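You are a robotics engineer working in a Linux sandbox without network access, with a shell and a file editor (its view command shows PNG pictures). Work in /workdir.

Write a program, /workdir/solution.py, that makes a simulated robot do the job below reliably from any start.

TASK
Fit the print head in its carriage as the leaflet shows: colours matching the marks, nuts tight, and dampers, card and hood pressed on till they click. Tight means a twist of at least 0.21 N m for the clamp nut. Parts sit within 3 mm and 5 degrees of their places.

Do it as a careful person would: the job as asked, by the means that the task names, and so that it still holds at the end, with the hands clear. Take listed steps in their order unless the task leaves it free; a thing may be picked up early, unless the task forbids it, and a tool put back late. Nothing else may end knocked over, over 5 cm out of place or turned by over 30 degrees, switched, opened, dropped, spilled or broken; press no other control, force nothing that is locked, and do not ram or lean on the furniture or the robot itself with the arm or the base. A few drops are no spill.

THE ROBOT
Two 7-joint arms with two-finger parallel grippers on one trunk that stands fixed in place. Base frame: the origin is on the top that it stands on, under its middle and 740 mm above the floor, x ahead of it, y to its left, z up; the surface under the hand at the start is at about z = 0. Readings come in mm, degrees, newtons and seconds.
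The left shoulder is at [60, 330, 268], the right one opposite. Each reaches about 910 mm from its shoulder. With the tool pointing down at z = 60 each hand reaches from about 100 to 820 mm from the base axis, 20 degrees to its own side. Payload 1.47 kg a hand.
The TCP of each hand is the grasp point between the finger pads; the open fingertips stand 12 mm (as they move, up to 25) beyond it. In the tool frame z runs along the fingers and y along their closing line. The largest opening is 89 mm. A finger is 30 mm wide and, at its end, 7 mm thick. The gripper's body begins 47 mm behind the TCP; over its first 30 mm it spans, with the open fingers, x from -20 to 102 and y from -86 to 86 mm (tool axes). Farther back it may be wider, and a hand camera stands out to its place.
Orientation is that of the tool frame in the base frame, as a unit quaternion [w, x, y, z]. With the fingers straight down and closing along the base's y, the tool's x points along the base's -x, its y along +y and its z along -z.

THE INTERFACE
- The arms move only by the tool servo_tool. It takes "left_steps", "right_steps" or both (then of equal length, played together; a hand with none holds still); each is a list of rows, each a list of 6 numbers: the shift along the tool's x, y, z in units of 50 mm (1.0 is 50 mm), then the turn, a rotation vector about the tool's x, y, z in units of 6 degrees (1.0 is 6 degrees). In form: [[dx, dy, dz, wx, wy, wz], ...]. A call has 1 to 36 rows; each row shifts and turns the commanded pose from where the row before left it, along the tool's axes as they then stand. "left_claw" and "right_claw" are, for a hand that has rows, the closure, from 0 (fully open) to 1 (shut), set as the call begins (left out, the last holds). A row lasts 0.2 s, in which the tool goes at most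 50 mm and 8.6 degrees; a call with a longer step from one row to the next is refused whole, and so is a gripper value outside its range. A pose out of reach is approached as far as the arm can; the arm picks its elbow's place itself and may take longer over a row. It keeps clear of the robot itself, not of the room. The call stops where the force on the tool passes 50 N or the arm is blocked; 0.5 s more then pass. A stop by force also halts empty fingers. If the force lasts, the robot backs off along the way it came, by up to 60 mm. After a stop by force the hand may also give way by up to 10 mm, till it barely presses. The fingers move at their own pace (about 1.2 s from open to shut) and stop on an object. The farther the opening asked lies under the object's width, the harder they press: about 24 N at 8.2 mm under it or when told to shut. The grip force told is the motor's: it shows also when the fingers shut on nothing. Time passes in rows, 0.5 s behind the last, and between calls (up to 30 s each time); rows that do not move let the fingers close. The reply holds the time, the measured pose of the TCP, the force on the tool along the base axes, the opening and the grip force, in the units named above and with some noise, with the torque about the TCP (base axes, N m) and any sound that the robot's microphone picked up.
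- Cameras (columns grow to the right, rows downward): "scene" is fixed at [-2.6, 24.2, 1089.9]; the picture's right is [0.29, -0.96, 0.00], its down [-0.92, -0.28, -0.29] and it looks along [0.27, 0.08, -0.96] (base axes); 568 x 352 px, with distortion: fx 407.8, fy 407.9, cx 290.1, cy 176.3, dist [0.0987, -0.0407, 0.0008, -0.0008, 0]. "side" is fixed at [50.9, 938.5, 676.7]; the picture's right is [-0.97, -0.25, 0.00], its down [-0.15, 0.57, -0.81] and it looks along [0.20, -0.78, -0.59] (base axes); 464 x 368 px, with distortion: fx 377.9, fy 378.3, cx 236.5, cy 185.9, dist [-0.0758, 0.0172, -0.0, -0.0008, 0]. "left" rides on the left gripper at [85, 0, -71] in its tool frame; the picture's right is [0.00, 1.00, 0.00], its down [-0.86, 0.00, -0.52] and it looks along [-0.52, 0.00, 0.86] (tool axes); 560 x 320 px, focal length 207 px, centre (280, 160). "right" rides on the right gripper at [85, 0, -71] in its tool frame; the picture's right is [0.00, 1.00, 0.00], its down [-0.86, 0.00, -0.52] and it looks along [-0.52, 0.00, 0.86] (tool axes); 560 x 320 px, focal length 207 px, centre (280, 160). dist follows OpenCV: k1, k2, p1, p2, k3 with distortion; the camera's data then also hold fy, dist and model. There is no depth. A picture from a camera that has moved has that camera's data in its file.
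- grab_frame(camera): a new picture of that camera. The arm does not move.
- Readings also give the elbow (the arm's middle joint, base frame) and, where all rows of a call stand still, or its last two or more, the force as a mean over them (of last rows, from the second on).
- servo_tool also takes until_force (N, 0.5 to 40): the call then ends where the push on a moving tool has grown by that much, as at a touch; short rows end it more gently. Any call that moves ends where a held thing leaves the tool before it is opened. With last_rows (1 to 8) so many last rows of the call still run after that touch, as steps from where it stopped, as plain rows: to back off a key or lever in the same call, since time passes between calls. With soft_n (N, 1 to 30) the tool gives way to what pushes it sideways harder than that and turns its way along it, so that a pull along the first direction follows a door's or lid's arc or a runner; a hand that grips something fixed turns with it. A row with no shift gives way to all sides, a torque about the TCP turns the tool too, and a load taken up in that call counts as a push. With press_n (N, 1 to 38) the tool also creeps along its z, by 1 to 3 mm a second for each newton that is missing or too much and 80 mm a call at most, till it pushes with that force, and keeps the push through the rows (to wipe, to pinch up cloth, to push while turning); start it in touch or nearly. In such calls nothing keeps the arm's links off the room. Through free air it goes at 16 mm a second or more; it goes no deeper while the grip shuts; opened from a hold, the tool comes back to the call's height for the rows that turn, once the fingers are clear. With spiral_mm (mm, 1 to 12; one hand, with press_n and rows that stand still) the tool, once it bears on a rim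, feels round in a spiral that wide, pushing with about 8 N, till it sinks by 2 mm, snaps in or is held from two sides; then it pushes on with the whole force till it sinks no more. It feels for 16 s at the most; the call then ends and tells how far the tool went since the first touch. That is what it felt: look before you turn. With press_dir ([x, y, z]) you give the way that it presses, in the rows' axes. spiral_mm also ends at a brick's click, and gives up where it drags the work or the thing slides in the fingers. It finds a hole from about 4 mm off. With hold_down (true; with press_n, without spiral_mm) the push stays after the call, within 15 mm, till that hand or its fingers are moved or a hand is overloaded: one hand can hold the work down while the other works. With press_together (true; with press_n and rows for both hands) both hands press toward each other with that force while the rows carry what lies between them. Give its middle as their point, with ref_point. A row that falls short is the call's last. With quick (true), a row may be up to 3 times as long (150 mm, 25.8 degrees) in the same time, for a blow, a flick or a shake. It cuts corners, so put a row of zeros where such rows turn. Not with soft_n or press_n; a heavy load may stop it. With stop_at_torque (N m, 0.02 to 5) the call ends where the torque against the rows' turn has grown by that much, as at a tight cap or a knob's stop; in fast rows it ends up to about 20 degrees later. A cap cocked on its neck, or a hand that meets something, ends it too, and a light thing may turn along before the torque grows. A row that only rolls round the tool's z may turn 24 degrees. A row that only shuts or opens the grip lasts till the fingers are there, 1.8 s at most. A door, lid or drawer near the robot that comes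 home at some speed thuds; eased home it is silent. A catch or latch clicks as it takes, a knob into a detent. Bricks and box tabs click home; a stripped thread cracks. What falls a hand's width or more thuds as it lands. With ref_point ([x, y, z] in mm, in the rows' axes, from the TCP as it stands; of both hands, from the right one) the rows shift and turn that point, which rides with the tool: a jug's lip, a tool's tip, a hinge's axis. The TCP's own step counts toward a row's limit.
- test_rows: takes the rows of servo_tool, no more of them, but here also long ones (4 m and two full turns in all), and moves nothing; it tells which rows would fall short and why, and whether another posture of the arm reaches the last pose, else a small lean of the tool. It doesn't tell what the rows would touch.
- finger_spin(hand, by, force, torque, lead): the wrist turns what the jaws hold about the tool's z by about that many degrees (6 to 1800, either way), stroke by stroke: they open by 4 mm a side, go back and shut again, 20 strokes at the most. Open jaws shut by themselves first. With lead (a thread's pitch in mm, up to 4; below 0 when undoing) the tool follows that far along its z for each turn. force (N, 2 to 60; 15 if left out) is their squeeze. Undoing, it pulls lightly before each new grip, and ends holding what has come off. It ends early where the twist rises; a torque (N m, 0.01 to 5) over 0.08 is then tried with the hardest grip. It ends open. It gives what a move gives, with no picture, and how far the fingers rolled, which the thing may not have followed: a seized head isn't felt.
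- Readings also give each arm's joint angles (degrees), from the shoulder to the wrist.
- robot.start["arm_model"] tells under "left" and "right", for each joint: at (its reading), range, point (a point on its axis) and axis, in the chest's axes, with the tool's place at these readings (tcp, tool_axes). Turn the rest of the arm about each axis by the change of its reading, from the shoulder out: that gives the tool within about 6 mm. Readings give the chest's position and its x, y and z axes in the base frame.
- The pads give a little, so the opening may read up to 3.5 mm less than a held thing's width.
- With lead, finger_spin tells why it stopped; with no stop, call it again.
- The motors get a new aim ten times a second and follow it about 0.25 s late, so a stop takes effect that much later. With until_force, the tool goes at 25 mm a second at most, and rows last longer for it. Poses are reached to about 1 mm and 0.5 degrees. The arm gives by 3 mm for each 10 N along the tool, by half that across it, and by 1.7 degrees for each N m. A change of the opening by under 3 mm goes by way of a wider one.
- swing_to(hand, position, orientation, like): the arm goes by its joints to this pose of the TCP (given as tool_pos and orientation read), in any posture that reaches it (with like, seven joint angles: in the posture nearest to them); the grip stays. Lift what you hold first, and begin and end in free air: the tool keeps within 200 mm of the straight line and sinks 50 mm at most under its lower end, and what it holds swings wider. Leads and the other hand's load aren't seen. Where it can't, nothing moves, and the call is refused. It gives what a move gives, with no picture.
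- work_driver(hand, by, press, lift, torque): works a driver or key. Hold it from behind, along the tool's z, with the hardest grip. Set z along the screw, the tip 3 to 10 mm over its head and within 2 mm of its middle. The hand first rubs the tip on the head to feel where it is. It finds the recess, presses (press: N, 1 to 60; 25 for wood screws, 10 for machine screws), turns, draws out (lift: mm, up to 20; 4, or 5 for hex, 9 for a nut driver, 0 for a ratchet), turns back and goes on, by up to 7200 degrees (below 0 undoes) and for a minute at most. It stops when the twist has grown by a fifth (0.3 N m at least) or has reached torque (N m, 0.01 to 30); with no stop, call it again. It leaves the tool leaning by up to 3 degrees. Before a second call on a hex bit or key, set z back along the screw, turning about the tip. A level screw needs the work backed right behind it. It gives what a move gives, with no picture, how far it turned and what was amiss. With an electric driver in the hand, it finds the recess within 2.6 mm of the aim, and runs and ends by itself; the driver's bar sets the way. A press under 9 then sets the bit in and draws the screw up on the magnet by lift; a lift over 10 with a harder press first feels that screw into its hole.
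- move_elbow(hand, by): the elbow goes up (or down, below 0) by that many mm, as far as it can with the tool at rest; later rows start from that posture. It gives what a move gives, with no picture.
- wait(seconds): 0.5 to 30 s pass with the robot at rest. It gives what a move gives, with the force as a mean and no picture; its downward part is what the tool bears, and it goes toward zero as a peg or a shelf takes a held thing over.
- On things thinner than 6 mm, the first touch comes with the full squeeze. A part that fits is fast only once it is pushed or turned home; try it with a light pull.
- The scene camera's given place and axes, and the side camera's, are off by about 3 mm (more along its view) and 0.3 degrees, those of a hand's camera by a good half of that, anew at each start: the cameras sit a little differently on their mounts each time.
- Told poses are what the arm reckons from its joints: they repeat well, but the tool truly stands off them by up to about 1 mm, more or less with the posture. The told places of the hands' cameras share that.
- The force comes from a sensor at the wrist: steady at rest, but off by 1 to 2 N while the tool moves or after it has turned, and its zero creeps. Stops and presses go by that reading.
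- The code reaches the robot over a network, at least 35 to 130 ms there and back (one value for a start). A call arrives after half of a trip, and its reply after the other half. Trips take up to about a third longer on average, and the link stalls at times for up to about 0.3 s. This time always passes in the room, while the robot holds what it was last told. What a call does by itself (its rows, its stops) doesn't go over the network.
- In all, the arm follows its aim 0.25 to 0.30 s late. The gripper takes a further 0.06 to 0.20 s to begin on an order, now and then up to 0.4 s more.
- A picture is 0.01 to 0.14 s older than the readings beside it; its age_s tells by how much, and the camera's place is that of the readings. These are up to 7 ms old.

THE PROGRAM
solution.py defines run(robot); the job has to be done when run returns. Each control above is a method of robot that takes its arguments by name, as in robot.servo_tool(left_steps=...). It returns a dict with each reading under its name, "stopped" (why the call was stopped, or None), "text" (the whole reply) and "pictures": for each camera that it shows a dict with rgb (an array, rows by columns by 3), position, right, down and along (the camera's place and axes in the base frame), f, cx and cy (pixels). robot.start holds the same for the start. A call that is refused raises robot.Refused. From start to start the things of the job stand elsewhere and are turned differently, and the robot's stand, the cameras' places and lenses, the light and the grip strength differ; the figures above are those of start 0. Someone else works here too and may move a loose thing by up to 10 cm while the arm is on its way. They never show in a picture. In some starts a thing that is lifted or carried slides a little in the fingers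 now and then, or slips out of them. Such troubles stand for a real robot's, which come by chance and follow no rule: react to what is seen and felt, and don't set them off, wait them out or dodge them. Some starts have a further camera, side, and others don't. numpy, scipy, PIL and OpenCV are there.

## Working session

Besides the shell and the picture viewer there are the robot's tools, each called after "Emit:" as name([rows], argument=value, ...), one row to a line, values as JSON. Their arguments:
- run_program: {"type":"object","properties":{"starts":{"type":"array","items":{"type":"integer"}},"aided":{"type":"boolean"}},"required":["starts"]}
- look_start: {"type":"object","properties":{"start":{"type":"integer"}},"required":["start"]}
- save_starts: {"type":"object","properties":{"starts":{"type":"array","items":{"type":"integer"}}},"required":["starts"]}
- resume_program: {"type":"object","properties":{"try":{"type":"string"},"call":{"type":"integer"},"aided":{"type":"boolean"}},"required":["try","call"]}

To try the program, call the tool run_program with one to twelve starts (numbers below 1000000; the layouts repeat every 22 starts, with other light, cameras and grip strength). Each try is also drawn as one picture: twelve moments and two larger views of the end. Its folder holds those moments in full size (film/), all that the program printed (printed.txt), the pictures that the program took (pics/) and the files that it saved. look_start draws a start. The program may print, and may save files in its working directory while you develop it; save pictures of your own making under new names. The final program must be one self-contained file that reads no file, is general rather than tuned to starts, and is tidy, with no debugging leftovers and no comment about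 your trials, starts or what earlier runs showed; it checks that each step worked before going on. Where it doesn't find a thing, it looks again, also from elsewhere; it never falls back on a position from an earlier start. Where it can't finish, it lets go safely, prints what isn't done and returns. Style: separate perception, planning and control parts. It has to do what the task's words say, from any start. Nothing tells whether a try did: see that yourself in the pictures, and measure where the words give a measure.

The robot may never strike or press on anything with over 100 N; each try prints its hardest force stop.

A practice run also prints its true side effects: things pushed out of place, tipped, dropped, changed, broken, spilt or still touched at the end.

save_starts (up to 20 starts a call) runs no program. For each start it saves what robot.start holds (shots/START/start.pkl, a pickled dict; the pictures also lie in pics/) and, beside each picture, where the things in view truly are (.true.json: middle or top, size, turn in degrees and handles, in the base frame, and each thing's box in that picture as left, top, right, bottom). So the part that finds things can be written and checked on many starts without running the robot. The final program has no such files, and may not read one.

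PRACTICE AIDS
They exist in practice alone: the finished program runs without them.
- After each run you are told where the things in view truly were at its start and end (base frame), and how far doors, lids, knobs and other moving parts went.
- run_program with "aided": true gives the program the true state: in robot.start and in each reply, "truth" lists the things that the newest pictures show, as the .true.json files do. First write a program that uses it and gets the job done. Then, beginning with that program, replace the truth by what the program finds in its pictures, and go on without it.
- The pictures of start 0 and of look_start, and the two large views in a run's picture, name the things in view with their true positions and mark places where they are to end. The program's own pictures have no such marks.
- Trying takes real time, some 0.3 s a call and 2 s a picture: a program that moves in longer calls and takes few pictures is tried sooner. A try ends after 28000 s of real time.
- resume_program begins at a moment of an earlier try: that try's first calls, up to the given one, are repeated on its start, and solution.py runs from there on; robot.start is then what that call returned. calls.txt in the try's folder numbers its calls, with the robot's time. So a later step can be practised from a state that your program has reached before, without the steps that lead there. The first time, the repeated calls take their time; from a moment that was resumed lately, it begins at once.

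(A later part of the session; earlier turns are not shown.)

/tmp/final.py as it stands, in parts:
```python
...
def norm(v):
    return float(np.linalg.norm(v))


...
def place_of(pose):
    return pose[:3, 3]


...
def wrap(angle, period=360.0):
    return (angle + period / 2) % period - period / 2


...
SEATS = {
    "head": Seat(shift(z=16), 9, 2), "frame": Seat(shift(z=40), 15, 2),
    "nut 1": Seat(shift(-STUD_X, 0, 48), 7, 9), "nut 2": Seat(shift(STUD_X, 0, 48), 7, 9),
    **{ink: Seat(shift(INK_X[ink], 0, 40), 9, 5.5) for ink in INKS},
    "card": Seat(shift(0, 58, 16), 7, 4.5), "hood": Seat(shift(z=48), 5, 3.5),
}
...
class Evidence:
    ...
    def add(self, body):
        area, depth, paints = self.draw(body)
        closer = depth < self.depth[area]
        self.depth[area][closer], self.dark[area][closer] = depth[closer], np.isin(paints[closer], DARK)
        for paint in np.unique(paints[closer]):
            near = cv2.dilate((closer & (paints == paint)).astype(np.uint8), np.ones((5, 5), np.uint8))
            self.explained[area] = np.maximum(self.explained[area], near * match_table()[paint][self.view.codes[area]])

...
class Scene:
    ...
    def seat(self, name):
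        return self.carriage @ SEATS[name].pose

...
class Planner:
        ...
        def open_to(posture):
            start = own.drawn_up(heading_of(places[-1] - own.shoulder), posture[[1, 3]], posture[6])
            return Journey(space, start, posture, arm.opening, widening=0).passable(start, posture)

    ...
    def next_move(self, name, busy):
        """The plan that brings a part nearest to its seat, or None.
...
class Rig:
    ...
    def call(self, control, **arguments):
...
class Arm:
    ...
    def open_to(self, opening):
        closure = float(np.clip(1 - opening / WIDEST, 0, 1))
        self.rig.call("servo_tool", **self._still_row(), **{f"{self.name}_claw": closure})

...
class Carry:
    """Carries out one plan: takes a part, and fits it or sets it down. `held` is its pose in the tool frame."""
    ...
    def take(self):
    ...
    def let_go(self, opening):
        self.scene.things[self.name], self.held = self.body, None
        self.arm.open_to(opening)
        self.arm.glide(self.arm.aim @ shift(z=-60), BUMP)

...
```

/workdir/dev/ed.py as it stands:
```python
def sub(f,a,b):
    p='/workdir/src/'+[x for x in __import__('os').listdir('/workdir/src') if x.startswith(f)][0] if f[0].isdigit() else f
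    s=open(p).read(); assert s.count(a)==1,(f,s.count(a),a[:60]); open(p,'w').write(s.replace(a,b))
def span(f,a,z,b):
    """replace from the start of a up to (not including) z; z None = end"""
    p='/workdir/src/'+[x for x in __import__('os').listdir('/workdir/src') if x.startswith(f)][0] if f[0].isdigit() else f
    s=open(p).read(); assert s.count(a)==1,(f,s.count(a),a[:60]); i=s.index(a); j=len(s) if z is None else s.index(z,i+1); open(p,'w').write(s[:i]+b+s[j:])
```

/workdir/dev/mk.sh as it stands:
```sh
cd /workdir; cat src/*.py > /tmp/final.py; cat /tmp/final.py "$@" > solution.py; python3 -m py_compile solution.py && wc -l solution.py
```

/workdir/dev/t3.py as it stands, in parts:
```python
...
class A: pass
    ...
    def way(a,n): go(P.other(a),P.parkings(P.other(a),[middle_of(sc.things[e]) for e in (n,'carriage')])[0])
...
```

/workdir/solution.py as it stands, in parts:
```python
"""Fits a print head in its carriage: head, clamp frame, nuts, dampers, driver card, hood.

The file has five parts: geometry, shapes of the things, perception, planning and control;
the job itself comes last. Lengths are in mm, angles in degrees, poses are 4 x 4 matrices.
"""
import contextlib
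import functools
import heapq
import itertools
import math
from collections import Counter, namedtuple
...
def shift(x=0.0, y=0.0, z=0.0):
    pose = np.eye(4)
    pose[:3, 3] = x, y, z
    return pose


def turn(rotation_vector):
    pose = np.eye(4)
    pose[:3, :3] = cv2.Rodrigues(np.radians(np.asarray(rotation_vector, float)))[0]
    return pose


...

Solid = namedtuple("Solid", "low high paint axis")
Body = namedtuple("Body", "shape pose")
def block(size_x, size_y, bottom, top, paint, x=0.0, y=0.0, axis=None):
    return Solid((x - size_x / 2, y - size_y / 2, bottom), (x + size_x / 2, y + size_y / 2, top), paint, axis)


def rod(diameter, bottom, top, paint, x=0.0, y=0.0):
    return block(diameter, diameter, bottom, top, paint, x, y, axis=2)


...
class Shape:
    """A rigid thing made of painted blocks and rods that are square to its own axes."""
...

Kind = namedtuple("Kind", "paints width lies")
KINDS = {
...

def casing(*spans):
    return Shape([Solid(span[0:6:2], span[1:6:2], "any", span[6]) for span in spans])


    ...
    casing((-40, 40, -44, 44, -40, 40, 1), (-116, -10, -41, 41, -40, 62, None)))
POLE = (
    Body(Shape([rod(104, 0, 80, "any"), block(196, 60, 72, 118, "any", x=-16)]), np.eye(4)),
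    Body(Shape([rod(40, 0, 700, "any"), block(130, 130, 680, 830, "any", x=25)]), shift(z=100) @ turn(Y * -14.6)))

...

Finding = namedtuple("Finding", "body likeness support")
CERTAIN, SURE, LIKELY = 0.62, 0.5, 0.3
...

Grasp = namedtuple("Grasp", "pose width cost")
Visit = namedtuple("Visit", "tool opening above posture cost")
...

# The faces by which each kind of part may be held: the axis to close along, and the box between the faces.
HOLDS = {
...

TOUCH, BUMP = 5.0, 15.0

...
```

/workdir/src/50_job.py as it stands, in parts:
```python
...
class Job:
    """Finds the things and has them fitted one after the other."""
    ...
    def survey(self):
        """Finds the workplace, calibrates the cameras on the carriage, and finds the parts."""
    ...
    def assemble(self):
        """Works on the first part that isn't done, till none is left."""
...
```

```bash
cd /workdir; export OMP_NUM_THREADS=1 OPENBLAS_NUM_THREADS=1; cp -r src /tmp/src_016; python3 - <<'E'
exec(open('/workdir/dev/ed.py').read())
span('00','"""Fits a print head','import contextlib','''"""Fits a print head in its carriage: head, clamp frame, nuts, dampers, driver card, hood.

Things are found by fitting simple painted shapes to the pictures. For each part in turn, an arm, a grasp and a free
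way are planned; the part is lowered onto its seat by touch, and screwed tight or pressed till it clicks. A part that
has been moved, has slipped or lies badly is looked for again and, if need be, stood up in the open first.

The file has five parts: geometry, shapes of the things and of the robot, perception, planning and control;
the job itself comes last. Lengths are in mm, angles in degrees, forces in N, poses are 4 x 4 matrices.
"""
''')
sub('14','''    Body(Shape([rod(40, 0, 700, "any"), block(130, 130, 680, 830, "any", x=25)]), shift(z=100) @ turn(Y * -14.6)))''',
'''    Body(Shape([rod(40, 0, 220, "any"), rod(48, 220, 700, "any"), block(130, 130, 680, 830, "any", x=25)]),
         shift(z=100) @ turn(Y * -14.6)))''')
sub('14','POLE = (\n','# The camera pole between the arms: its foot and its mast.\nPOLE = (\n')
sub('14','def casing(*spans):\n','def casing(*spans):\n    """A shape from solids that are given by their limits along x, y and z, and their axis if they are round."""\n')
sub('12','Kind = namedtuple','# What to look for: the paints that give a thing away, about how wide it shows, and how it may lie.\nKind = namedtuple')
sub('10','Solid = namedtuple("Solid", "low high paint axis")','Solid = namedtuple("Solid", "low high paint axis")  # A block, or with an axis the rod that fills it.')
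sub('22','Finding = namedtuple','# A body as found: how well its colours and its edges agree with the pictures; and grades for the merit of that.\nFinding = namedtuple')
span('32','Grasp = namedtuple','# The faces by which','''# The tool's pose in a part's frame.
Grasp = namedtuple("Grasp", "pose width cost")
# A tool pose at a part, the opening to use there, and the pose and posture to come from.
Visit = namedtuple("Visit", "tool opening above posture cost")
# An arm to work with, the other's posture meanwhile, and the room that this leaves.
Setup = namedtuple("Setup", "arm parking space cost leeway")
Taker = namedtuple("Taker", "setup grasps visit")
Plan = namedtuple("Plan", "cost name arm parking grasp pick put target")

LIFT = 56.0
FAIR_COST, WORST_COST = 18, 40  # Above the first, another way is sought; above the second, a plan is of no use.
LEEWAYS = (1.5, 5.0)  # How far the hand may cut into its gaps: as a rule, and where there is no other way.
ASIDES = (0, 5, -5, 14, -14, 32, -32, 50, -50)  # How far off a part's middle the pads may sit.

''')
sub('40','TOUCH, BUMP = 5.0, 15.0','TOUCH, BUMP = 5.0, 15.0  # The forces that end a move toward a thing, and away from it.')
E
sh dev/mk.sh; awk 'length>120' solution.py; grep -n "#" solution.py | grep -v "# ===" | cut -c1-170; (python3 dev/mc.py 7 8 11 15 & python3 dev/mc.py 13 2 6 17; wait)
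```

```text
2199 solution.py
23:# Geometry
112:# Shapes
115:Solid = namedtuple("Solid", "low high paint axis")  # A block, or with an axis the rod that fills it.
134:# Colours of upward faces in a picture that is scaled so that the bench has its own colour.
142:# Darkest and brightest shade, sheen, and warmth of the shade, for the paints that have little colour.
297:# Every thing has its origin under its middle, on the surface that it stands on.
332:# The ways in which a thing may lie, as turns from upright.
336:# What to look for: the paints that give a thing away, about how wide it shows, and how it may lie.
349:# Where each part goes in the carriage, in the leaflet's order; how far above that it first meets its rim or pin;
350:# and how far above that it may still stand when it has gone in but is not yet pressed or turned home.
387:# The arms, from the shoulder out: the way to each joint from the one before, and its axis.
390:# Shoulder and elbow angles that hold the hand high, from well out to close in.
410:# The camera pole between the arms: its foot and its mast.
451:        self.limits[0, 5] = 5  # The wrist stays bent one way: stretched out, it loses an axis.
510:# Perception
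904:# A body as found: how well its colours and its edges agree with the pictures; and grades for the merit of that.
971:FREE = (3, 3, 3, 8, 8, 8)  # Spreads for a body that may shift and turn every way.
1232:# Planning
1237:# Gaps to keep on the way: to the bench, to the things on it, to all that is large, to the wall, to the arm itself.
1405:# The tool's pose in a part's frame.
1407:# A tool pose at a part, the opening to use there, and the pose and posture to come from.
1409:# An arm to work with, the other's posture meanwhile, and the room that this leaves.
1415:FAIR_COST, WORST_COST = 18, 40  # Above the first, another way is sought; above the second, a plan is of no use.
1416:LEEWAYS = (1.5, 5.0)  # How far the hand may cut into its gaps: as a rule, and where there is no other way.
1417:ASIDES = (0, 5, -5, 14, -14, 32, -32, 50, -50)  # How far off a part's middle the pads may sit.
1419:# The faces by which each kind of part may be held: the axis to close along, and the box between the faces.
1686:# Control
1689:TOUCH, BUMP = 5.0, 15.0  # The forces that end a move toward a thing, and away from it.
1868:GIVE = 0.8  # The arm gives by less than so many mm for each newton.
2072:# The job
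2085:        self.unsure = set()  # Fitted parts whose catch may have let go.
7 ok sw91/226s cpu24 heL12 ye>R7 ye>R20 hi3*2 edge*2 
13 ok sw116/300s cpu49 heR12 nu>R9 cy>L3 cy>L18 ye>R4 ye>L6 ye>L16 hi3*6 edge*5 
8 ok sw92/240s cpu45 cy>L9 ma>L3 ma>L16 wh>R6 hi3*2 
2 ok sw81/214s cpu28 ma>R2 ma>R17 wh>R9 edge*2 
11 ok sw81/209s cpu43 wh>R10 hi2 hi3 
6 ok sw81/214s cpu37 ma>L4 hi3*2 
17 ok sw80/201s cpu37 bl>R5  
15 ok sw92/236s cpu60 nu>R11 wh>L7 ca>L9 hi3*5 hi2*2 
```

Emit:
run_program(starts=[1108,1355,1696,1987,2721,4411,7340,11001,22017,44019,110006,440000])

```text
start 1108: the program ran to its end; ended at 1051 s after 455 calls; force stops 0; side effects: none; picture: runs/017_start1108/film.png
truly, at the start (base frame, mm): print head middle [404.0, 511.0, 17.0], turned -82.0 degrees; clamp frame middle [526.0, 413.0, 7.0], turned -111.0 degrees; clamp nut middle [191.0, 217.0, 10.0], turned 103.0 degrees; clamp nut middle [194.0, 300.0, 10.0], turned -49.0 degrees; black damper middle [159.0, 114.0, 20.0], turned -129.0 degrees; cyan damper middle [89.0, 17.0, 20.0], turned 95.0 degrees; magenta damper middle [233.0, 87.0, 10.0], turned 45.0 degrees; yellow damper middle [174.0, -143.0, 20.0], turned -102.0 degrees; white damper middle [155.0, 256.0, 20.0], turned 90.0 degrees; driver card middle [263.0, -18.0, 23.0], turned 51.0 degrees; damper hood middle [611.0, 269.0, 19.0], turned -65.0 degrees; print head leaflet middle [472.0, -55.0, 133.0], turned -144.0 degrees; peg board middle [148.0, -14.0, 8.0], turned -135.0 degrees
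truly, at the end (base frame, mm): print head middle [325.0, 198.0, 33.0], turned -135.0 degrees; clamp frame middle [326.0, 198.0, 47.0], turned -135.0 degrees; clamp nut middle [385.0, 258.0, 58.0], turned 47.0 degrees; clamp nut middle [265.0, 138.0, 58.0], turned -13.0 degrees; black damper middle [357.0, 230.0, 60.0], turned -135.0 degrees; cyan damper middle [341.0, 214.0, 60.0], turned 45.0 degrees; magenta damper middle [325.0, 198.0, 60.0], turned -135.0 degrees; yellow damper middle [310.0, 183.0, 60.0], turned -135.0 degrees; white damper middle [294.0, 167.0, 60.0], turned -135.0 degrees; driver card middle [366.0, 157.0, 40.0], turned 45.0 degrees; damper hood middle [326.0, 198.0, 67.0], turned -135.0 degrees; print head leaflet middle [472.0, -55.0, 133.0], turned -144.0 degrees; peg board middle [148.0, -14.0, 8.0], turned -135.0 degrees
All parts are fitted.

start 1355: the program ran to its end; ended at 1003 s after 459 calls; force stops 0; side effects: none; picture: runs/017_start1355/film.png
truly, at the start (base frame, mm): print head middle [239.0, 389.0, 17.0], turned -78.0 degrees; clamp frame middle [604.0, 436.0, 7.0], turned 50.0 degrees; clamp nut middle [493.0, 183.0, 10.0], turned 107.0 degrees; clamp nut middle [176.0, 284.0, 10.0], turned -112.0 degrees; black damper middle [315.0, -4.0, 20.0], turned 153.0 degrees; cyan damper middle [313.0, 290.0, 9.0], turned 135.0 degrees; magenta damper middle [130.0, 194.0, 20.0], turned 126.0 degrees; yellow damper middle [273.0, 52.0, 10.0], turned 45.0 degrees; white damper middle [282.0, -69.0, 20.0], turned -131.0 degrees; driver card middle [41.0, 119.0, 23.0], turned 27.0 degrees; damper hood middle [423.0, 510.0, 19.0], turned -137.0 degrees; print head leaflet middle [544.0, -9.0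, 133.0], turned -138.0 degrees; peg board middle [148.0, -14.0, 8.0], turned -135.0 degrees
truly, at the end (base frame, mm): print head middle [326.0, 198.0, 33.0], turned -135.0 degrees; clamp frame middle [326.0, 198.0, 47.0], turned 45.0 degrees; clamp nut middle [385.0, 258.0, 58.0], turned 108.0 degrees; clamp nut middle [265.0, 138.0, 58.0], turned -147.0 degrees; black damper middle [357.0, 229.0, 60.0], turned -135.0 degrees; cyan damper middle [341.0, 214.0, 60.0], turned -135.0 degrees; magenta damper middle [326.0, 198.0, 60.0], turned -135.0 degrees; yellow damper middle [310.0, 183.0, 60.0], turned 45.0 degrees; white damper middle [295.0, 167.0, 60.0], turned -135.0 degrees; driver card middle [366.0, 157.0, 39.0], turned 44.0 degrees; damper hood middle [326.0, 198.0, 67.0], turned -135.0 degrees; print head leaflet middle [544.0, -9.0, 133.0], turned -138.0 degrees; peg board middle [148.0, -14.0, 8.0], turned -135.0 degrees
Trying again: the fingers missed the nut 2.
All parts are fitted.

start 1696: the program ran to its end; ended at 1096 s after 522 calls; force stops 0; side effects: none; picture: runs/017_start1696/film.png
truly, at the start (base frame, mm): print head middle [132.0, -135.0, 17.0], turned 57.0 degrees; clamp frame middle [181.0, 143.0, 7.0], turned -112.0 degrees; clamp nut middle [763.0, -354.0, 10.0], turned 156.0 degrees; clamp nut middle [323.0, -286.0, 10.0], turned -114.0 degrees; black damper middle [515.0, -286.0, 20.0], turned 136.0 degrees; cyan damper middle [471.0, -111.0, 20.0], turned 38.0 degrees; magenta damper middle [540.0, -310.0, 7.0], turned 46.0 degrees; yellow damper middle [563.0, -295.0, 20.0], turned 46.0 degrees; white damper middle [576.0, -387.0, 15.0], turned 117.0 degrees; driver card middle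 [549.0, -171.0, 23.0], turned 38.0 degrees; damper hood middle [350.0, 93.0, 19.0], turned -143.0 degrees; peg board middle [530.0, -429.0, 8.0], turned -63.0 degrees; print head leaflet middle [658.0, -22.0, 133.0], turned -44.0 degrees
truly, at the end (base frame, mm): print head middle [368.0, -169.0, 33.0], turned -45.0 degrees; clamp frame middle [368.0, -169.0, 47.0], turned -45.0 degrees; clamp nut middle [428.0, -230.0, 58.0], turned 60.0 degrees; clamp nut middle [308.0, -109.0, 58.0], turned -110.0 degrees; black damper middle [337.0, -138.0, 60.0], turned 136.0 degrees; cyan damper middle [353.0, -154.0, 60.0], turned 135.0 degrees; magenta damper middle [368.0, -169.0, 60.0], turned -44.0 degrees; yellow damper middle [384.0, -185.0, 60.0], turned 135.0 degrees; white damper middle [399.0, -201.0, 60.0], turned -45.0 degrees; driver card middle [409.0, -128.0, 40.0], turned -45.0 degrees; damper hood middle [368.0, -169.0, 67.0], turned 135.0 degrees
Trying again: a swing was stopped: stopped (left hand): the held thing left the tool; the commanded pose is now the measured one.
Trying again: the frame has left the fingers.
All parts are fitted.

start 1987: the program ran to its end; ended at 996 s after 436 calls; force stops 0; side effects: none; picture: runs/017_start1987/film.png
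truly, at the start (base frame, mm): print head middle [220.0, 384.0, 17.0], turned 53.0 degrees; clamp frame middle [255.0, 622.0, 7.0], turned 112.0 degrees; clamp nut middle [213.0, 247.0, 10.0], turned 111.0 degrees; clamp nut middle [233.0, 193.0, 10.0], turned 25.0 degrees; black damper middle [230.0, 60.0, 20.0], turned 167.0 degrees; cyan damper middle [454.0, 378.0, 20.0], turned 116.0 degrees; magenta damper middle [511.0, -211.0, 20.0], turned 97.0 degrees; yellow damper middle [453.0, 95.0, 7.0], turned 161.0 degrees; white damper middle [485.0, 75.0, 20.0], turned -103.0 degrees; driver card middle [181.0, 100.0, 23.0], turned -128.0 degrees; damper hood middle [468.0, 481.0, 19.0], turned -60.0 degrees; peg board middle [365.0, -55.0, 8.0], turned -90.0 degrees; print head leaflet middle [638.0, 96.0, 133.0], turned -86.0 degrees
truly, at the end (base frame, mm): print head middle [340.0, 219.0, 33.0], turned -90.0 degrees; clamp frame middle [340.0, 221.0, 47.0], turned 90.0 degrees; clamp nut middle [340.0, 135.0, 58.0], turned 111.0 degrees; clamp nut middle [340.0, 305.0, 58.0], turned -56.0 degrees; black damper middle [340.0, 263.0, 60.0], turned 90.0 degrees; cyan damper middle [340.0, 241.0, 60.0], turned 90.0 degrees; magenta damper middle [340.0, 219.0, 60.0], turned 90.0 degrees; yellow damper middle [340.0, 197.0, 60.0], turned -90.0 degrees; white damper middle [340.0, 175.0, 60.0], turned -90.0 degrees; driver card middle [399.0, 220.0, 40.0], turned -90.0 degrees; damper hood middle [340.0, 221.0, 67.0], turned -90.0 degrees; peg board middle [365.0, -55.0, 8.0], turned -90.0 degrees
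All parts are fitted.

start 2721: the program ran to its end; ended at 1102 s after 481 calls; force stops 0; side effects: none; picture: runs/017_start2721/film.png
truly, at the start (base frame, mm): print head middle [335.0, 423.0, 17.0], turned -108.0 degrees; clamp frame middle [484.0, 374.0, 7.0], turned -115.0 degrees; clamp nut middle [469.0, 108.0, 10.0], turned 150.0 degrees; clamp nut middle [176.0, 327.0, 10.0], turned -106.0 degrees; black damper middle [393.0, 59.0, 20.0], turned -116.0 degrees; cyan damper middle [292.0, -39.0, 20.0], turned 173.0 degrees; magenta damper middle [180.0, 113.0, 20.0], turned -18.0 degrees; yellow damper middle [242.0, 255.0, 20.0], turned -118.0 degrees; white damper middle [15.0, -117.0, 20.0], turned -151.0 degrees; driver card middle [48.0, -193.0, 23.0], turned -168.0 degrees; damper hood middle [689.0, 193.0, 19.0], turned -155.0 degrees; print head leaflet middle [510.0, -60.0, 133.0], turned -137.0 degrees; peg board middle [148.0, -14.0, 8.0], turned -135.0 degrees
truly, at the end (base frame, mm): print head middle [325.0, 198.0, 33.0], turned -135.0 degrees; clamp frame middle [325.0, 198.0, 47.0], turned -135.0 degrees; clamp nut middle [265.0, 138.0, 58.0], turned 146.0 degrees; clamp nut middle [385.0, 258.0, 58.0], turned -99.0 degrees; black damper middle [356.0, 229.0, 60.0], turned -135.0 degrees; cyan damper middle [341.0, 213.0, 60.0], turned -135.0 degrees; magenta damper middle [325.0, 198.0, 60.0], turned 45.0 degrees; yellow damper middle [310.0, 182.0, 60.0], turned -135.0 degrees; white damper middle [294.0, 167.0, 60.0], turned -135.0 degrees; driver card middle [366.0, 157.0, 40.0], turned -136.0 degrees; damper hood middle [325.0, 198.0, 67.0], turned -135.0 degrees; peg board middle [148.0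, -14.0, 8.0], turned -135.0 degrees; print head leaflet middle [510.0, -60.0, 133.0], turned -137.0 degrees
Trying again: the white is crooked in the fingers.
All parts are fitted.

start 4411: the program ran to its end; ended at 969 s after 408 calls; force stops 0; side effects: none; picture: runs/017_start4411/film.png
truly, at the start (base frame, mm): print head middle [365.0, 289.0, 17.0], turned -12.0 degrees; clamp frame middle [173.0, 217.0, 7.0], turned 93.0 degrees; clamp nut middle [405.0, 17.0, 10.0], turned 127.0 degrees; clamp nut middle [379.0, -33.0, 10.0], turned -135.0 degrees; black damper middle [217.0, -117.0, 20.0], turned 40.0 degrees; cyan damper middle [169.0, 25.0, 20.0], turned -126.0 degrees; magenta damper middle [351.0, -82.0, 20.0], turned 154.0 degrees; yellow damper middle [95.0, 123.0, 20.0], turned -23.0 degrees; white damper middle [108.0, -2.0, 20.0], turned -142.0 degrees; driver card middle [-53.0, -118.0, 23.0], turned 116.0 degrees; damper hood middle [556.0, 198.0, 19.0], turned 61.0 degrees; print head leaflet middle [502.0, -133.0, 133.0], turned -139.0 degrees; peg board middle [149.0, -85.0, 8.0], turned -135.0 degrees
truly, at the end (base frame, mm): print head middle [325.0, 127.0, 33.0], turned -135.0 degrees; clamp frame middle [325.0, 128.0, 47.0], turned 45.0 degrees; clamp nut middle [265.0, 67.0, 58.0], turned 144.0 degrees; clamp nut middle [385.0, 187.0, 58.0], turned -36.0 degrees; black damper middle [356.0, 158.0, 60.0], turned 45.0 degrees; cyan damper middle [340.0, 143.0, 60.0], turned -135.0 degrees; magenta damper middle [325.0, 127.0, 60.0], turned -135.0 degrees; yellow damper middle [309.0, 112.0, 60.0], turned 45.0 degrees; white damper middle [294.0, 96.0, 60.0], turned -135.0 degrees; driver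 card middle [366.0, 86.0, 39.0], turned -135.0 degrees; damper hood middle [325.0, 128.0, 67.0], turned 45.0 degrees; print head leaflet middle [502.0, -133.0, 133.0], turned -139.0 degrees; peg board middle [149.0, -85.0, 8.0], turned -135.0 degrees
All parts are fitted.

start 7340: the program ran to its end; ended at 1168 s after 499 calls; force stops 0; side effects: none; picture: runs/017_start7340/film.png
truly, at the start (base frame, mm): print head middle [469.0, 483.0, 17.0], turned 70.0 degrees; clamp frame middle [312.0, 428.0, 7.0], turned -64.0 degrees; clamp nut middle [183.0, -92.0, 10.0], turned -1.0 degrees; clamp nut middle [112.0, 240.0, 10.0], turned -117.0 degrees; black damper middle [315.0, 11.0, 20.0], turned -80.0 degrees; cyan damper middle [170.0, 145.0, 20.0], turned -178.0 degrees; magenta damper middle [105.0, 103.0, 20.0], turned 145.0 degrees; yellow damper middle [115.0, 45.0, 20.0], turned -48.0 degrees; white damper middle [184.0, 251.0, 20.0], turned 40.0 degrees; driver card middle [247.0, 257.0, 23.0], turned -166.0 degrees; damper hood middle [637.0, 280.0, 19.0], turned 128.0 degrees; print head leaflet middle [496.0, -58.0, 133.0], turned -140.0 degrees; peg board middle [148.0, -14.0, 8.0], turned -135.0 degrees
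truly, at the end (base frame, mm): print head middle [325.0, 198.0, 33.0], turned -135.0 degrees; clamp frame middle [325.0, 197.0, 47.0], turned -135.0 degrees; clamp nut middle [265.0, 138.0, 58.0], turned -86.0 degrees; clamp nut middle [385.0, 258.0, 58.0], turned 59.0 degrees; black damper middle [357.0, 230.0, 60.0], turned -135.0 degrees; cyan damper middle [341.0, 214.0, 60.0], turned -135.0 degrees; magenta damper middle [325.0, 198.0, 60.0], turned -135.0 degrees; yellow damper middle [310.0, 183.0, 60.0], turned -135.0 degrees; white damper middle [294.0, 167.0, 60.0], turned 45.0 degrees; driver card middle [366.0, 157.0, 40.0], turned -135.0 degrees; damper hood middle [325.0, 197.0, 67.0], turned 45.0 degrees; print head leaflet middle [496.0, -58.0, 133.0], turned -140.0 degrees; peg board middle [148.0, -14.0, 8.0], turned -135.0 degrees
Trying again: the white is out of reach that way.
Trying again: the white is out of reach that way.
All parts are fitted.

start 11001: the program ran to its end; ended at 925 s after 397 calls; force stops 0; side effects: none; picture: runs/017_start11001/film.png
truly, at the start (base frame, mm): print head middle [134.0, -159.0, 17.0], turned -104.0 degrees; clamp frame middle [173.0, 62.0, 7.0], turned -143.0 degrees; clamp nut middle [684.0, -495.0, 10.0], turned 96.0 degrees; clamp nut middle [271.0, -216.0, 10.0], turned 125.0 degrees; black damper middle [461.0, -93.0, 20.0], turned 167.0 degrees; cyan damper middle [419.0, -409.0, 20.0], turned -72.0 degrees; magenta damper middle [533.0, -419.0, 7.0], turned 32.0 degrees; yellow damper middle [568.0, -183.0, 20.0], turned -150.0 degrees; white damper middle [606.0, -290.0, 20.0], turned 41.0 degrees; driver card middle [570.0, -505.0, 23.0], turned -32.0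 degrees; damper hood middle [250.0, -19.0, 19.0], turned -155.0 degrees; print head leaflet middle [633.0, -16.0, 133.0], turned -42.0 degrees; peg board middle [571.0, -363.0, 8.0], turned -48.0 degrees
truly, at the end (base frame, mm): print head middle [368.0, -169.0, 33.0], turned -45.0 degrees; clamp frame middle [368.0, -170.0, 47.0], turned 135.0 degrees; clamp nut middle [428.0, -230.0, 58.0], turned 66.0 degrees; clamp nut middle [308.0, -109.0, 58.0], turned 90.0 degrees; black damper middle [337.0, -138.0, 60.0], turned -45.0 degrees; cyan damper middle [352.0, -153.0, 60.0], turned -45.0 degrees; magenta damper middle [368.0, -169.0, 60.0], turned 135.0 degrees; yellow damper middle [383.0, -185.0, 60.0], turned -45.0 degrees; white damper middle [399.0, -200.0, 60.0], turned 135.0 degrees; driver card middle [409.0, -129.0, 39.0], turned -45.0 degrees; damper hood middle [368.0, -170.0, 67.0], turned 135.0 degrees
All parts are fitted.

start 22017: the program ran to its end; ended at 945 s after 431 calls; force stops 0; side effects: none; picture: runs/017_start22017/film.png
truly, at the start (base frame, mm): print head middle [332.0, 413.0, 17.0], turned -125.0 degrees; clamp frame middle [515.0, 365.0, 7.0], turned -139.0 degrees; clamp nut middle [178.0, -154.0, 10.0], turned -133.0 degrees; clamp nut middle [238.0, -76.0, 10.0], turned -138.0 degrees; black damper middle [170.0, 271.0, 20.0], turned 159.0 degrees; cyan damper middle [504.0, 189.0, 20.0], turned -58.0 degrees; magenta damper middle [189.0, 44.0, 30.0], turned 171.0 degrees; yellow damper middle [306.0, 305.0, 20.0], turned 125.0 degrees; white damper middle [468.0, 164.0, 20.0], turned -149.0 degrees; driver card middle [31.0, 140.0, 23.0], turned -105.0 degrees; damper hood middle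 [610.0, 246.0, 19.0], turned 112.0 degrees; print head leaflet middle [503.0, -45.0, 133.0], turned -130.0 degrees; peg board middle [115.0, -31.0, 8.0], turned -129.0 degrees
truly, at the end (base frame, mm): print head middle [326.0, 198.0, 33.0], turned -135.0 degrees; clamp frame middle [326.0, 198.0, 47.0], turned -135.0 degrees; clamp nut middle [265.0, 138.0, 58.0], turned -150.0 degrees; clamp nut middle [385.0, 258.0, 58.0], turned -142.0 degrees; black damper middle [357.0, 229.0, 60.0], turned -135.0 degrees; cyan damper middle [341.0, 214.0, 60.0], turned -135.0 degrees; magenta damper middle [326.0, 198.0, 60.0], turned -135.0 degrees; yellow damper middle [310.0, 182.0, 60.0], turned 45.0 degrees; white damper middle [295.0, 167.0, 60.0], turned -135.0 degrees; driver card middle [366.0, 157.0, 40.0], turned -135.0 degrees; damper hood middle [326.0, 198.0, 67.0], turned 45.0 degrees; print head leaflet middle [503.0, -45.0, 133.0], turned -130.0 degrees; peg board middle [115.0, -31.0, 8.0], turned -129.0 degrees
Trying again: the head has left the fingers.
All parts are fitted.

start 44019: the program ran to its end; ended at 940 s after 399 calls; force stops 0; side effects: none; picture: runs/017_start44019/film.png
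truly, at the start (base frame, mm): print head middle [294.0, 433.0, 17.0], turned -73.0 degrees; clamp frame middle [578.0, 390.0, 7.0], turned 18.0 degrees; clamp nut middle [106.0, 220.0, 10.0], turned -20.0 degrees; clamp nut middle [227.0, 306.0, 10.0], turned 5.0 degrees; black damper middle [270.0, -59.0, 20.0], turned 12.0 degrees; cyan damper middle [303.0, 19.0, 20.0], turned -53.0 degrees; magenta damper middle [147.0, -95.0, 20.0], turned -70.0 degrees; yellow damper middle [409.0, 97.0, 20.0], turned -61.0 degrees; white damper middle [181.0, 161.0, 20.0], turned -41.0 degrees; driver card middle [193.0, -125.0, 23.0], turned 39.0 degrees; damper hood middle [679.0, 170.0, 19.0], turned -8.0 degrees; print head leaflet middle [469.0, -74.0, 133.0], turned -135.0 degrees; peg board middle [148.0, -14.0, 8.0], turned -135.0 degrees
truly, at the end (base frame, mm): print head middle [326.0, 198.0, 33.0], turned -135.0 degrees; clamp frame middle [325.0, 198.0, 47.0], turned 45.0 degrees; clamp nut middle [265.0, 138.0, 58.0], turned -61.0 degrees; clamp nut middle [385.0, 258.0, 58.0], turned -28.0 degrees; black damper middle [357.0, 229.0, 60.0], turned 45.0 degrees; cyan damper middle [341.0, 213.0, 60.0], turned 45.0 degrees; magenta damper middle [326.0, 198.0, 60.0], turned -135.0 degrees; yellow damper middle [310.0, 182.0, 60.0], turned -135.0 degrees; white damper middle [295.0, 167.0, 60.0], turned -135.0 degrees; driver card middle [366.0, 157.0, 40.0], turned 45.0 degrees; damper hood middle [325.0, 198.0, 67.0], turned 45.0 degrees; print head leaflet middle [469.0, -74.0, 133.0], turned -135.0 degrees; peg board middle [148.0, -14.0, 8.0], turned -135.0 degrees
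All parts are fitted.

start 110006: the program ran to its end; ended at 974 s after 428 calls; force stops 0; side effects: none; picture: runs/017_start110006/film.png
truly, at the start (base frame, mm): print head middle [282.0, 357.0, 17.0], turned 53.0 degrees; clamp frame middle [543.0, 387.0, 7.0], turned -130.0 degrees; clamp nut middle [396.0, 105.0, 10.0], turned 93.0 degrees; clamp nut middle [137.0, 212.0, 10.0], turned 69.0 degrees; black damper middle [270.0, -150.0, 20.0], turned -123.0 degrees; cyan damper middle [183.0, -83.0, 20.0], turned -96.0 degrees; magenta damper middle [59.0, -149.0, 20.0], turned -61.0 degrees; yellow damper middle [211.0, 284.0, 20.0], turned 14.0 degrees; white damper middle [328.0, 20.0, 20.0], turned 154.0 degrees; driver card middle [258.0, -20.0, 23.0], turned -152.0 degrees; damper hood middle [653.0, 318.0, 19.0], turned 53.0 degrees; print head leaflet middle [521.0, 13.0, 133.0], turned -131.0 degrees; peg board middle [148.0, -14.0, 8.0], turned -135.0 degrees
truly, at the end (base frame, mm): print head middle [325.0, 198.0, 33.0], turned -135.0 degrees; clamp frame middle [326.0, 198.0, 47.0], turned -135.0 degrees; clamp nut middle [265.0, 138.0, 58.0], turned 61.0 degrees; clamp nut middle [385.0, 258.0, 58.0], turned 59.0 degrees; black damper middle [356.0, 230.0, 60.0], turned -135.0 degrees; cyan damper middle [341.0, 214.0, 60.0], turned -135.0 degrees; magenta damper middle [325.0, 198.0, 60.0], turned -135.0 degrees; yellow damper middle [310.0, 183.0, 60.0], turned 45.0 degrees; white damper middle [294.0, 167.0, 60.0], turned -136.0 degrees; driver card middle [366.0, 157.0, 40.0], turned -135.0 degrees; damper hood middle [326.0, 198.0, 67.0], turned 45.0 degrees; peg board middle [148.0, -14.0, 8.0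], turned -135.0 degrees; print head leaflet middle [521.0, 13.0, 133.0], turned -131.0 degrees
Trying again: the nut 1 is not where it was.
All parts are fitted.

start 440000: the program ran to its end; ended at 908 s after 394 calls; force stops 0; side effects: none; picture: runs/017_start440000/film.png
truly, at the start (base frame, mm): print head middle [212.0, 418.0, 17.0], turned 77.0 degrees; clamp frame middle [463.0, 281.0, 7.0], turned -81.0 degrees; clamp nut middle [197.0, 96.0, 10.0], turned -7.0 degrees; clamp nut middle [454.0, -87.0, 10.0], turned 122.0 degrees; black damper middle [252.0, 146.0, 20.0], turned -139.0 degrees; cyan damper middle [498.0, -191.0, 20.0], turned -12.0 degrees; magenta damper middle [444.0, 65.0, 20.0], turned -96.0 degrees; yellow damper middle [147.0, 260.0, 20.0], turned -108.0 degrees; white damper middle [434.0, -251.0, 20.0], turned 48.0 degrees; driver card middle [470.0, -19.0, 23.0], turned 8.0 degrees; damper hood middle [389.0, 517.0, 19.0], turned 92.0 degrees; peg board middle [365.0, -55.0, 8.0], turned -90.0 degrees; print head leaflet middle [642.0, 110.0, 133.0], turned -93.0 degrees
truly, at the end (base frame, mm): print head middle [340.0, 220.0, 33.0], turned -90.0 degrees; clamp frame middle [340.0, 220.0, 47.0], turned -90.0 degrees; clamp nut middle [340.0, 305.0, 58.0], turned -40.0 degrees; clamp nut middle [340.0, 135.0, 58.0], turned 136.0 degrees; black damper middle [340.0, 264.0, 60.0], turned -90.0 degrees; cyan damper middle [340.0, 242.0, 60.0], turned 90.0 degrees; magenta damper middle [340.0, 220.0, 60.0], turned -90.0 degrees; yellow damper middle [340.0, 198.0, 60.0], turned -90.0 degrees; white damper middle [340.0, 176.0, 60.0], turned 90.0 degrees; driver card middle [398.0, 220.0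, 39.0], turned -90.0 degrees; damper hood middle [340.0, 220.0, 67.0], turned 90.0 degrees; peg board middle [365.0, -55.0, 8.0], turned -90.0 degrees
All parts are fitted.
```

```bash
cd /workdir; cp solution.py /workdir/dev/final_017.py; md5sum solution.py; ls runs/017_start1696; tail -12 runs/017_start1696/calls.txt | cut -c1-250; grep -n "finger_spin" runs/017_start1696/calls.txt | cut -c1-250; cat dev/audit.py; ls runs | grep 012; cat runs/012*/printed.txt | head -40
```

```text
e1274d283e601499dc325b426153eeea  solution.py
calls.txt
film
film.png
pics
printed.txt
solution.py
511 1077.4 s grab_frame
512 1081.0 s servo_tool
513 1082.0 s wait
514 1082.1 s grab_frame
515 1084.4 s servo_tool
516 1086.3 s servo_tool
517 1087.7 s servo_tool
518 1090.9 s servo_tool
519 1091.9 s wait
520 1092.0 s grab_frame
521 1094.5 s swing_to
522 1096.1 s swing_to
198:198 366.7 s finger_spin
199:199 429.8 s finger_spin
200:200 455.0 s finger_spin
231:231 560.9 s finger_spin
232:232 622.3 s finger_spin
233:233 658.0 s finger_spin
_adv=Job.advance
def _advance(s,name):
    if name=='hood' and not hasattr(s,'_aud'):
        s._aud=1; c=s.rig.clicks
        ok=[press_on(n,s.pilot) for n in (*INKS,'card')]
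        print('audit',all(ok),s.rig.clicks-c)
    return _adv(s,name)
Job.advance=_advance
012_start0
[{'name': 'print head', 'centre': [340.0, 220.0, 33.0], 'size': [132.0, 44.0, 33.0], 'yaw': -90.0, 'tilt': 0, 'foot_top_z': [16.0, 49.0]}, {'name': 'clamp frame', 'centre': [340.0, 220.0, 47.0], 'size': [198.0, 56.0, 13.0], 'yaw': -90.0, 'tilt': 0, 'foot_top_z': [40.0, 53.0]}, {'name': 'clamp nut', 'centre': [340.0, 305.0, 58.0], 'size': [28.0, 28.0, 20.0], 'yaw': -15.0, 'tilt': 0, 'foot_top_z': [48.0, 68.0]}, {'name': 'clamp nut', 'centre': [340.0, 135.0, 58.0], 'size': [28.0, 28.0, 20.0], 'yaw': 93.0, 'tilt': 0, 'foot_top_z': [48.0, 68.0]}, {'name': 'black damper', 'centre': [340.0, 264.0, 60.0], 'size': [14.0, 30.0, 40.0], 'yaw': -90.0, 'tilt': 0, 'foot_top_z': [40.0, 80.0]}, {'name': 'cyan damper', 'centre': [340.0, 242.0, 60.0], 'size': [14.0, 30.0, 40.0], 'yaw': 90.0, 'tilt': 0, 'foot_top_z': [40.0, 80.0]}, {'name': 'magenta damper', 'centre': [340.0, 220.0, 60.0], 'size': [14.0, 3
black 0 0; cyan 0 0; magenta 0 0; yellow 1 0; white 0 0; black 0 0; cyan 0 0; magenta 0 0; yellow 0 0; white 0 0; 
 [([340.0, 305.0, 58.0], -15.0), ([340.0, 135.0, 58.0], 93.0)]
1 0.21 True -0.2 0.01 -0.02 [-15.0, 93.0]
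-1 0.15 True 0.4 -0.08 0.06 [-15.0, 93.0]
-1 0.2 True 0.5 -0.08 0.12 [-14.0, 93.0]
-1 0.25 True 0.9 0.04 -0.05 [-14.0, 93.0]
-1 0.3 True 0.5 -0.03 0.05 [-14.0, 93.0]

 [([340.0, 305.0, 58.0], -14.0), ([340.0, 135.0, 58.0], 93.0)]
1 0.21 True -10.3 -0.05 -0.11 [-14.0, 93.0]
-1 0.15 True 0.2 -0.01 0.01 [-14.0, 93.0]
-1 0.2 True 0.7 0.13 0.21 [-14.0, 94.0]
-1 0.25 True 0.4 0.02 0.07 [-14.0, 94.0]
-1 0.3 False 21.4 0.02 -0.1 [-14.0, 115.0]
mishaps 0 real 207 cpu 6
```

View /workdir/runs/017_start1696/film.png

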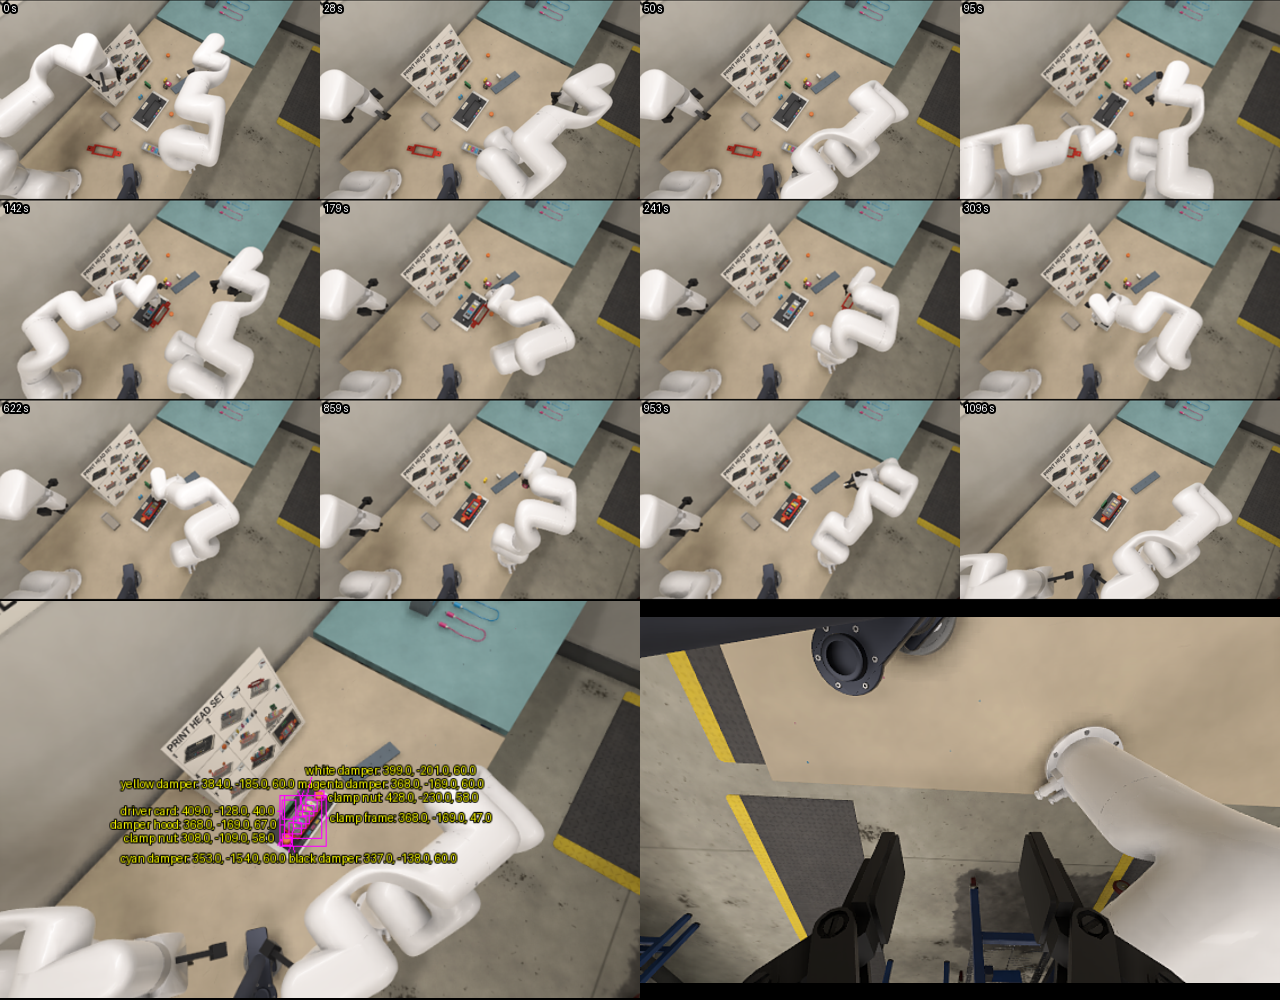

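```bash
cd /workdir; grep -n "0.21" runs/012_start0/solution.py | head; n=$(grep -n "0\.21" runs/012_start0/solution.py | head -1 | cut -d: -f1); sed -n "$((n-28)),$((n+14))p" runs/012_start0/solution.py | cut -c1-220; grep -h "rose to the torque" runs/016_start9[0-4]/trace.txt | cut -c1-260 | head -4
```

```text
2195:        for sign,tq in ((1,0.21),(-1,0.15),(-1,0.2),(-1,0.25),(-1,0.3)):
            elif name=='test_rows': 'every row' in r['text'] or _say(f'#{n} test',r['text'][:200])
            else:
                ex=[l.replace('the force on the tool changed by as much as was asked','TOUCH').replace("; the commanded pose now lies on the row's line, as far along as the tool got",'').replace('the commanded pose is no
                o={a:round(b,2) for a,b in k.items() if isinstance(b,(int,float))}
                _say(f"#{n} {name[:5]} {h[0]} {o or ''} t{r['clock']:.0f} p{_v(r[h+'_tool_pos'])} F{_v(r[h+'_ft_force'])} op{r[h+'_opening']}",('q'+_v(r[h+'_joint angles'],0)+(' OFF'+_v(k['like'],0) if np.abs(np.subtract
            return r
        return call
_run=run
def run(robot):
    rec=_Rec(robot); t=_tm.time()
    try: _run(rec)
    except BaseException as e:
        _say(_tb.format_exc()); print('EXC',repr(e)[:150])
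    print('mishaps',sum('!!' in l for l in _LOG),'real',round(_tm.time()-t),'cpu',round(_tm.process_time()))
    open('trace.txt','w').write('\n'.join(_LOG)+'\n'); _pk.dump((robot.start,rec.calls),open('rec.pkl','wb'))
def _run(robot):
    job=Job(robot); sc=job.scene; sc.things['carriage']=Body(SHAPES['carriage'],flat_pose(340.5,220,-90)); sc.bench=((-630,630),(-380,420))
    sc.things['leaflet']=Body(LEAFLET_STAND,flat_pose(642,110,-93)@shift(y=-91)@turn(X*62))
    for n in list(SEATS)[:9]: sc.things[n]=Body(SHAPES[kind_of(n)],sc.seat(n)); sc.fitted.add(n)
    rig=job.eyes.rig; arm=job.pilot.busy=min(rig.arms,key=lambda a:norm(place_of(a.tool)-place_of(sc.carriage)))
    def truth(): return rig.call('grab_frame',camera=arm.name)['truth']
    print(str(truth())[:900])
    for rnd in range(2):
        for n in INKS:
            c,p=rig.clicks,rig.pops; press_on(n,job.pilot); print(n,rig.clicks-c,rig.pops-p,end='; ')
    def nuts(): return [(t.get('centre') or t.get('middle'),t.get('yaw') or t.get('turn')) for t in truth() if 'nut' in str(t)]
    for n in ('nut 1','nut 2'):
        sc.fitted.remove(n); plan=job.planner.next_move(n,arm); sc.fitted.add(n); c=Carry(plan,job.pilot,job.eyes); arm=plan.arm; c.take(); print('\n',nuts())
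        for sign,tq in ((1,0.21),(-1,0.15),(-1,0.2),(-1,0.25),(-1,0.3)):
            m0=arm.reading('moment'); y0=yaw_of(arm.tool)
            r=rig.call('servo_tool',**{arm.name+'_steps':[[0,0,0,0,0,sign*0.1]]*36},stop_at_torque=tq); arm.aim=arm.tool
            print(sign,tq,bool(r['stopped']),round(wrap(yaw_of(arm.tool)-y0),1),m0[2],arm.reading('moment')[2],[y for _,y in nuts()])
            arm.open_to(36); arm.open_to(0)
        c.let_go(40)
  #126 finge r {'by': 1800, 'force': 20, 'torque': 0.3, 'lead': 1.0} t351 p(307.9,-109.1,78.4) F(-0.2,-0.4,0.0) op41.6  fingers rolled: 257.0 strokes: 4 stopped: the twist at the wrist rose to the torque asked for
  #159 finge r {'by': 1800, 'force': 20, 'torque': 0.3, 'lead': 1.0} t562 p(428.6,-229.9,75.9) F(-0.2,0.1,0.4) op41.6  fingers rolled: 283.0 strokes: 4 stopped: the twist at the wrist rose to the torque asked for
  #148 finge l {'by': 1800, 'force': 20, 'torque': 0.3, 'lead': 1.0} t393 p(339.4,305.8,81.0) F(0.3,1.6,0.1) op41.6  fingers rolled: 257.0 strokes: 4 stopped: the twist at the wrist rose to the torque asked for
  #204 finge l {'by': 1800, 'force': 20, 'torque': 0.3, 'lead': 1.0} t635 p(340.1,135.2,76.8) F(0.7,1.7,0.6) op41.6  fingers rolled: 282.0 strokes: 4 stopped: the twist at the wrist rose to the torque asked for
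```

```bash
cd /workdir; cat > dev/nuttest.py <<'E'


def run(robot):
    job=Job(robot); sc=job.scene; rig=job.rig
    job.survey()
    und=Job.undone; Job.undone=lambda s:[n for n in und(s) if n in list(SEATS)[:4]]
    job.assemble()
    for n in ('nut 1','nut 2'):
        sc.fitted.remove(n); plan=job.planner.next_move(n,job.pilot.busy); sc.fitted.add(n); c=Carry(plan,job.pilot,job.eyes); arm=plan.arm; c.take()
        def yaw():
            T=[t for t in rig.call('grab_frame',camera=arm.name)['truth'] if 'nut' in t['name'] and norm(np.subtract(t['centre'],place_of(sc.seat(n))))<20]
            return T[0]['yaw'] if T else np.nan
        out=[]; y=yaw()
        for sign,tq in ((1,0.23),(-1,0.21),(-1,0.25),(-1,0.3),(-1,0.35)):
            r=rig.call('servo_tool',**{arm.name+'_steps':[[0,0,0,0,0,sign*0.07]]*36},stop_at_torque=tq); arm.aim=arm.tool
            arm.open_to(36); arm.open_to(0); y2=yaw(); out.append(f"{sign*tq:+.2f}:{'held' if r['stopped'] else 'TURNED'}{wrap(y2-y):+.0f}"); y=y2
            if not r['stopped']: break
        print(n,*out); c.let_go(40)
E
sh dev/mk.sh dev/nuttest.py
```

```text
2217 solution.py
```

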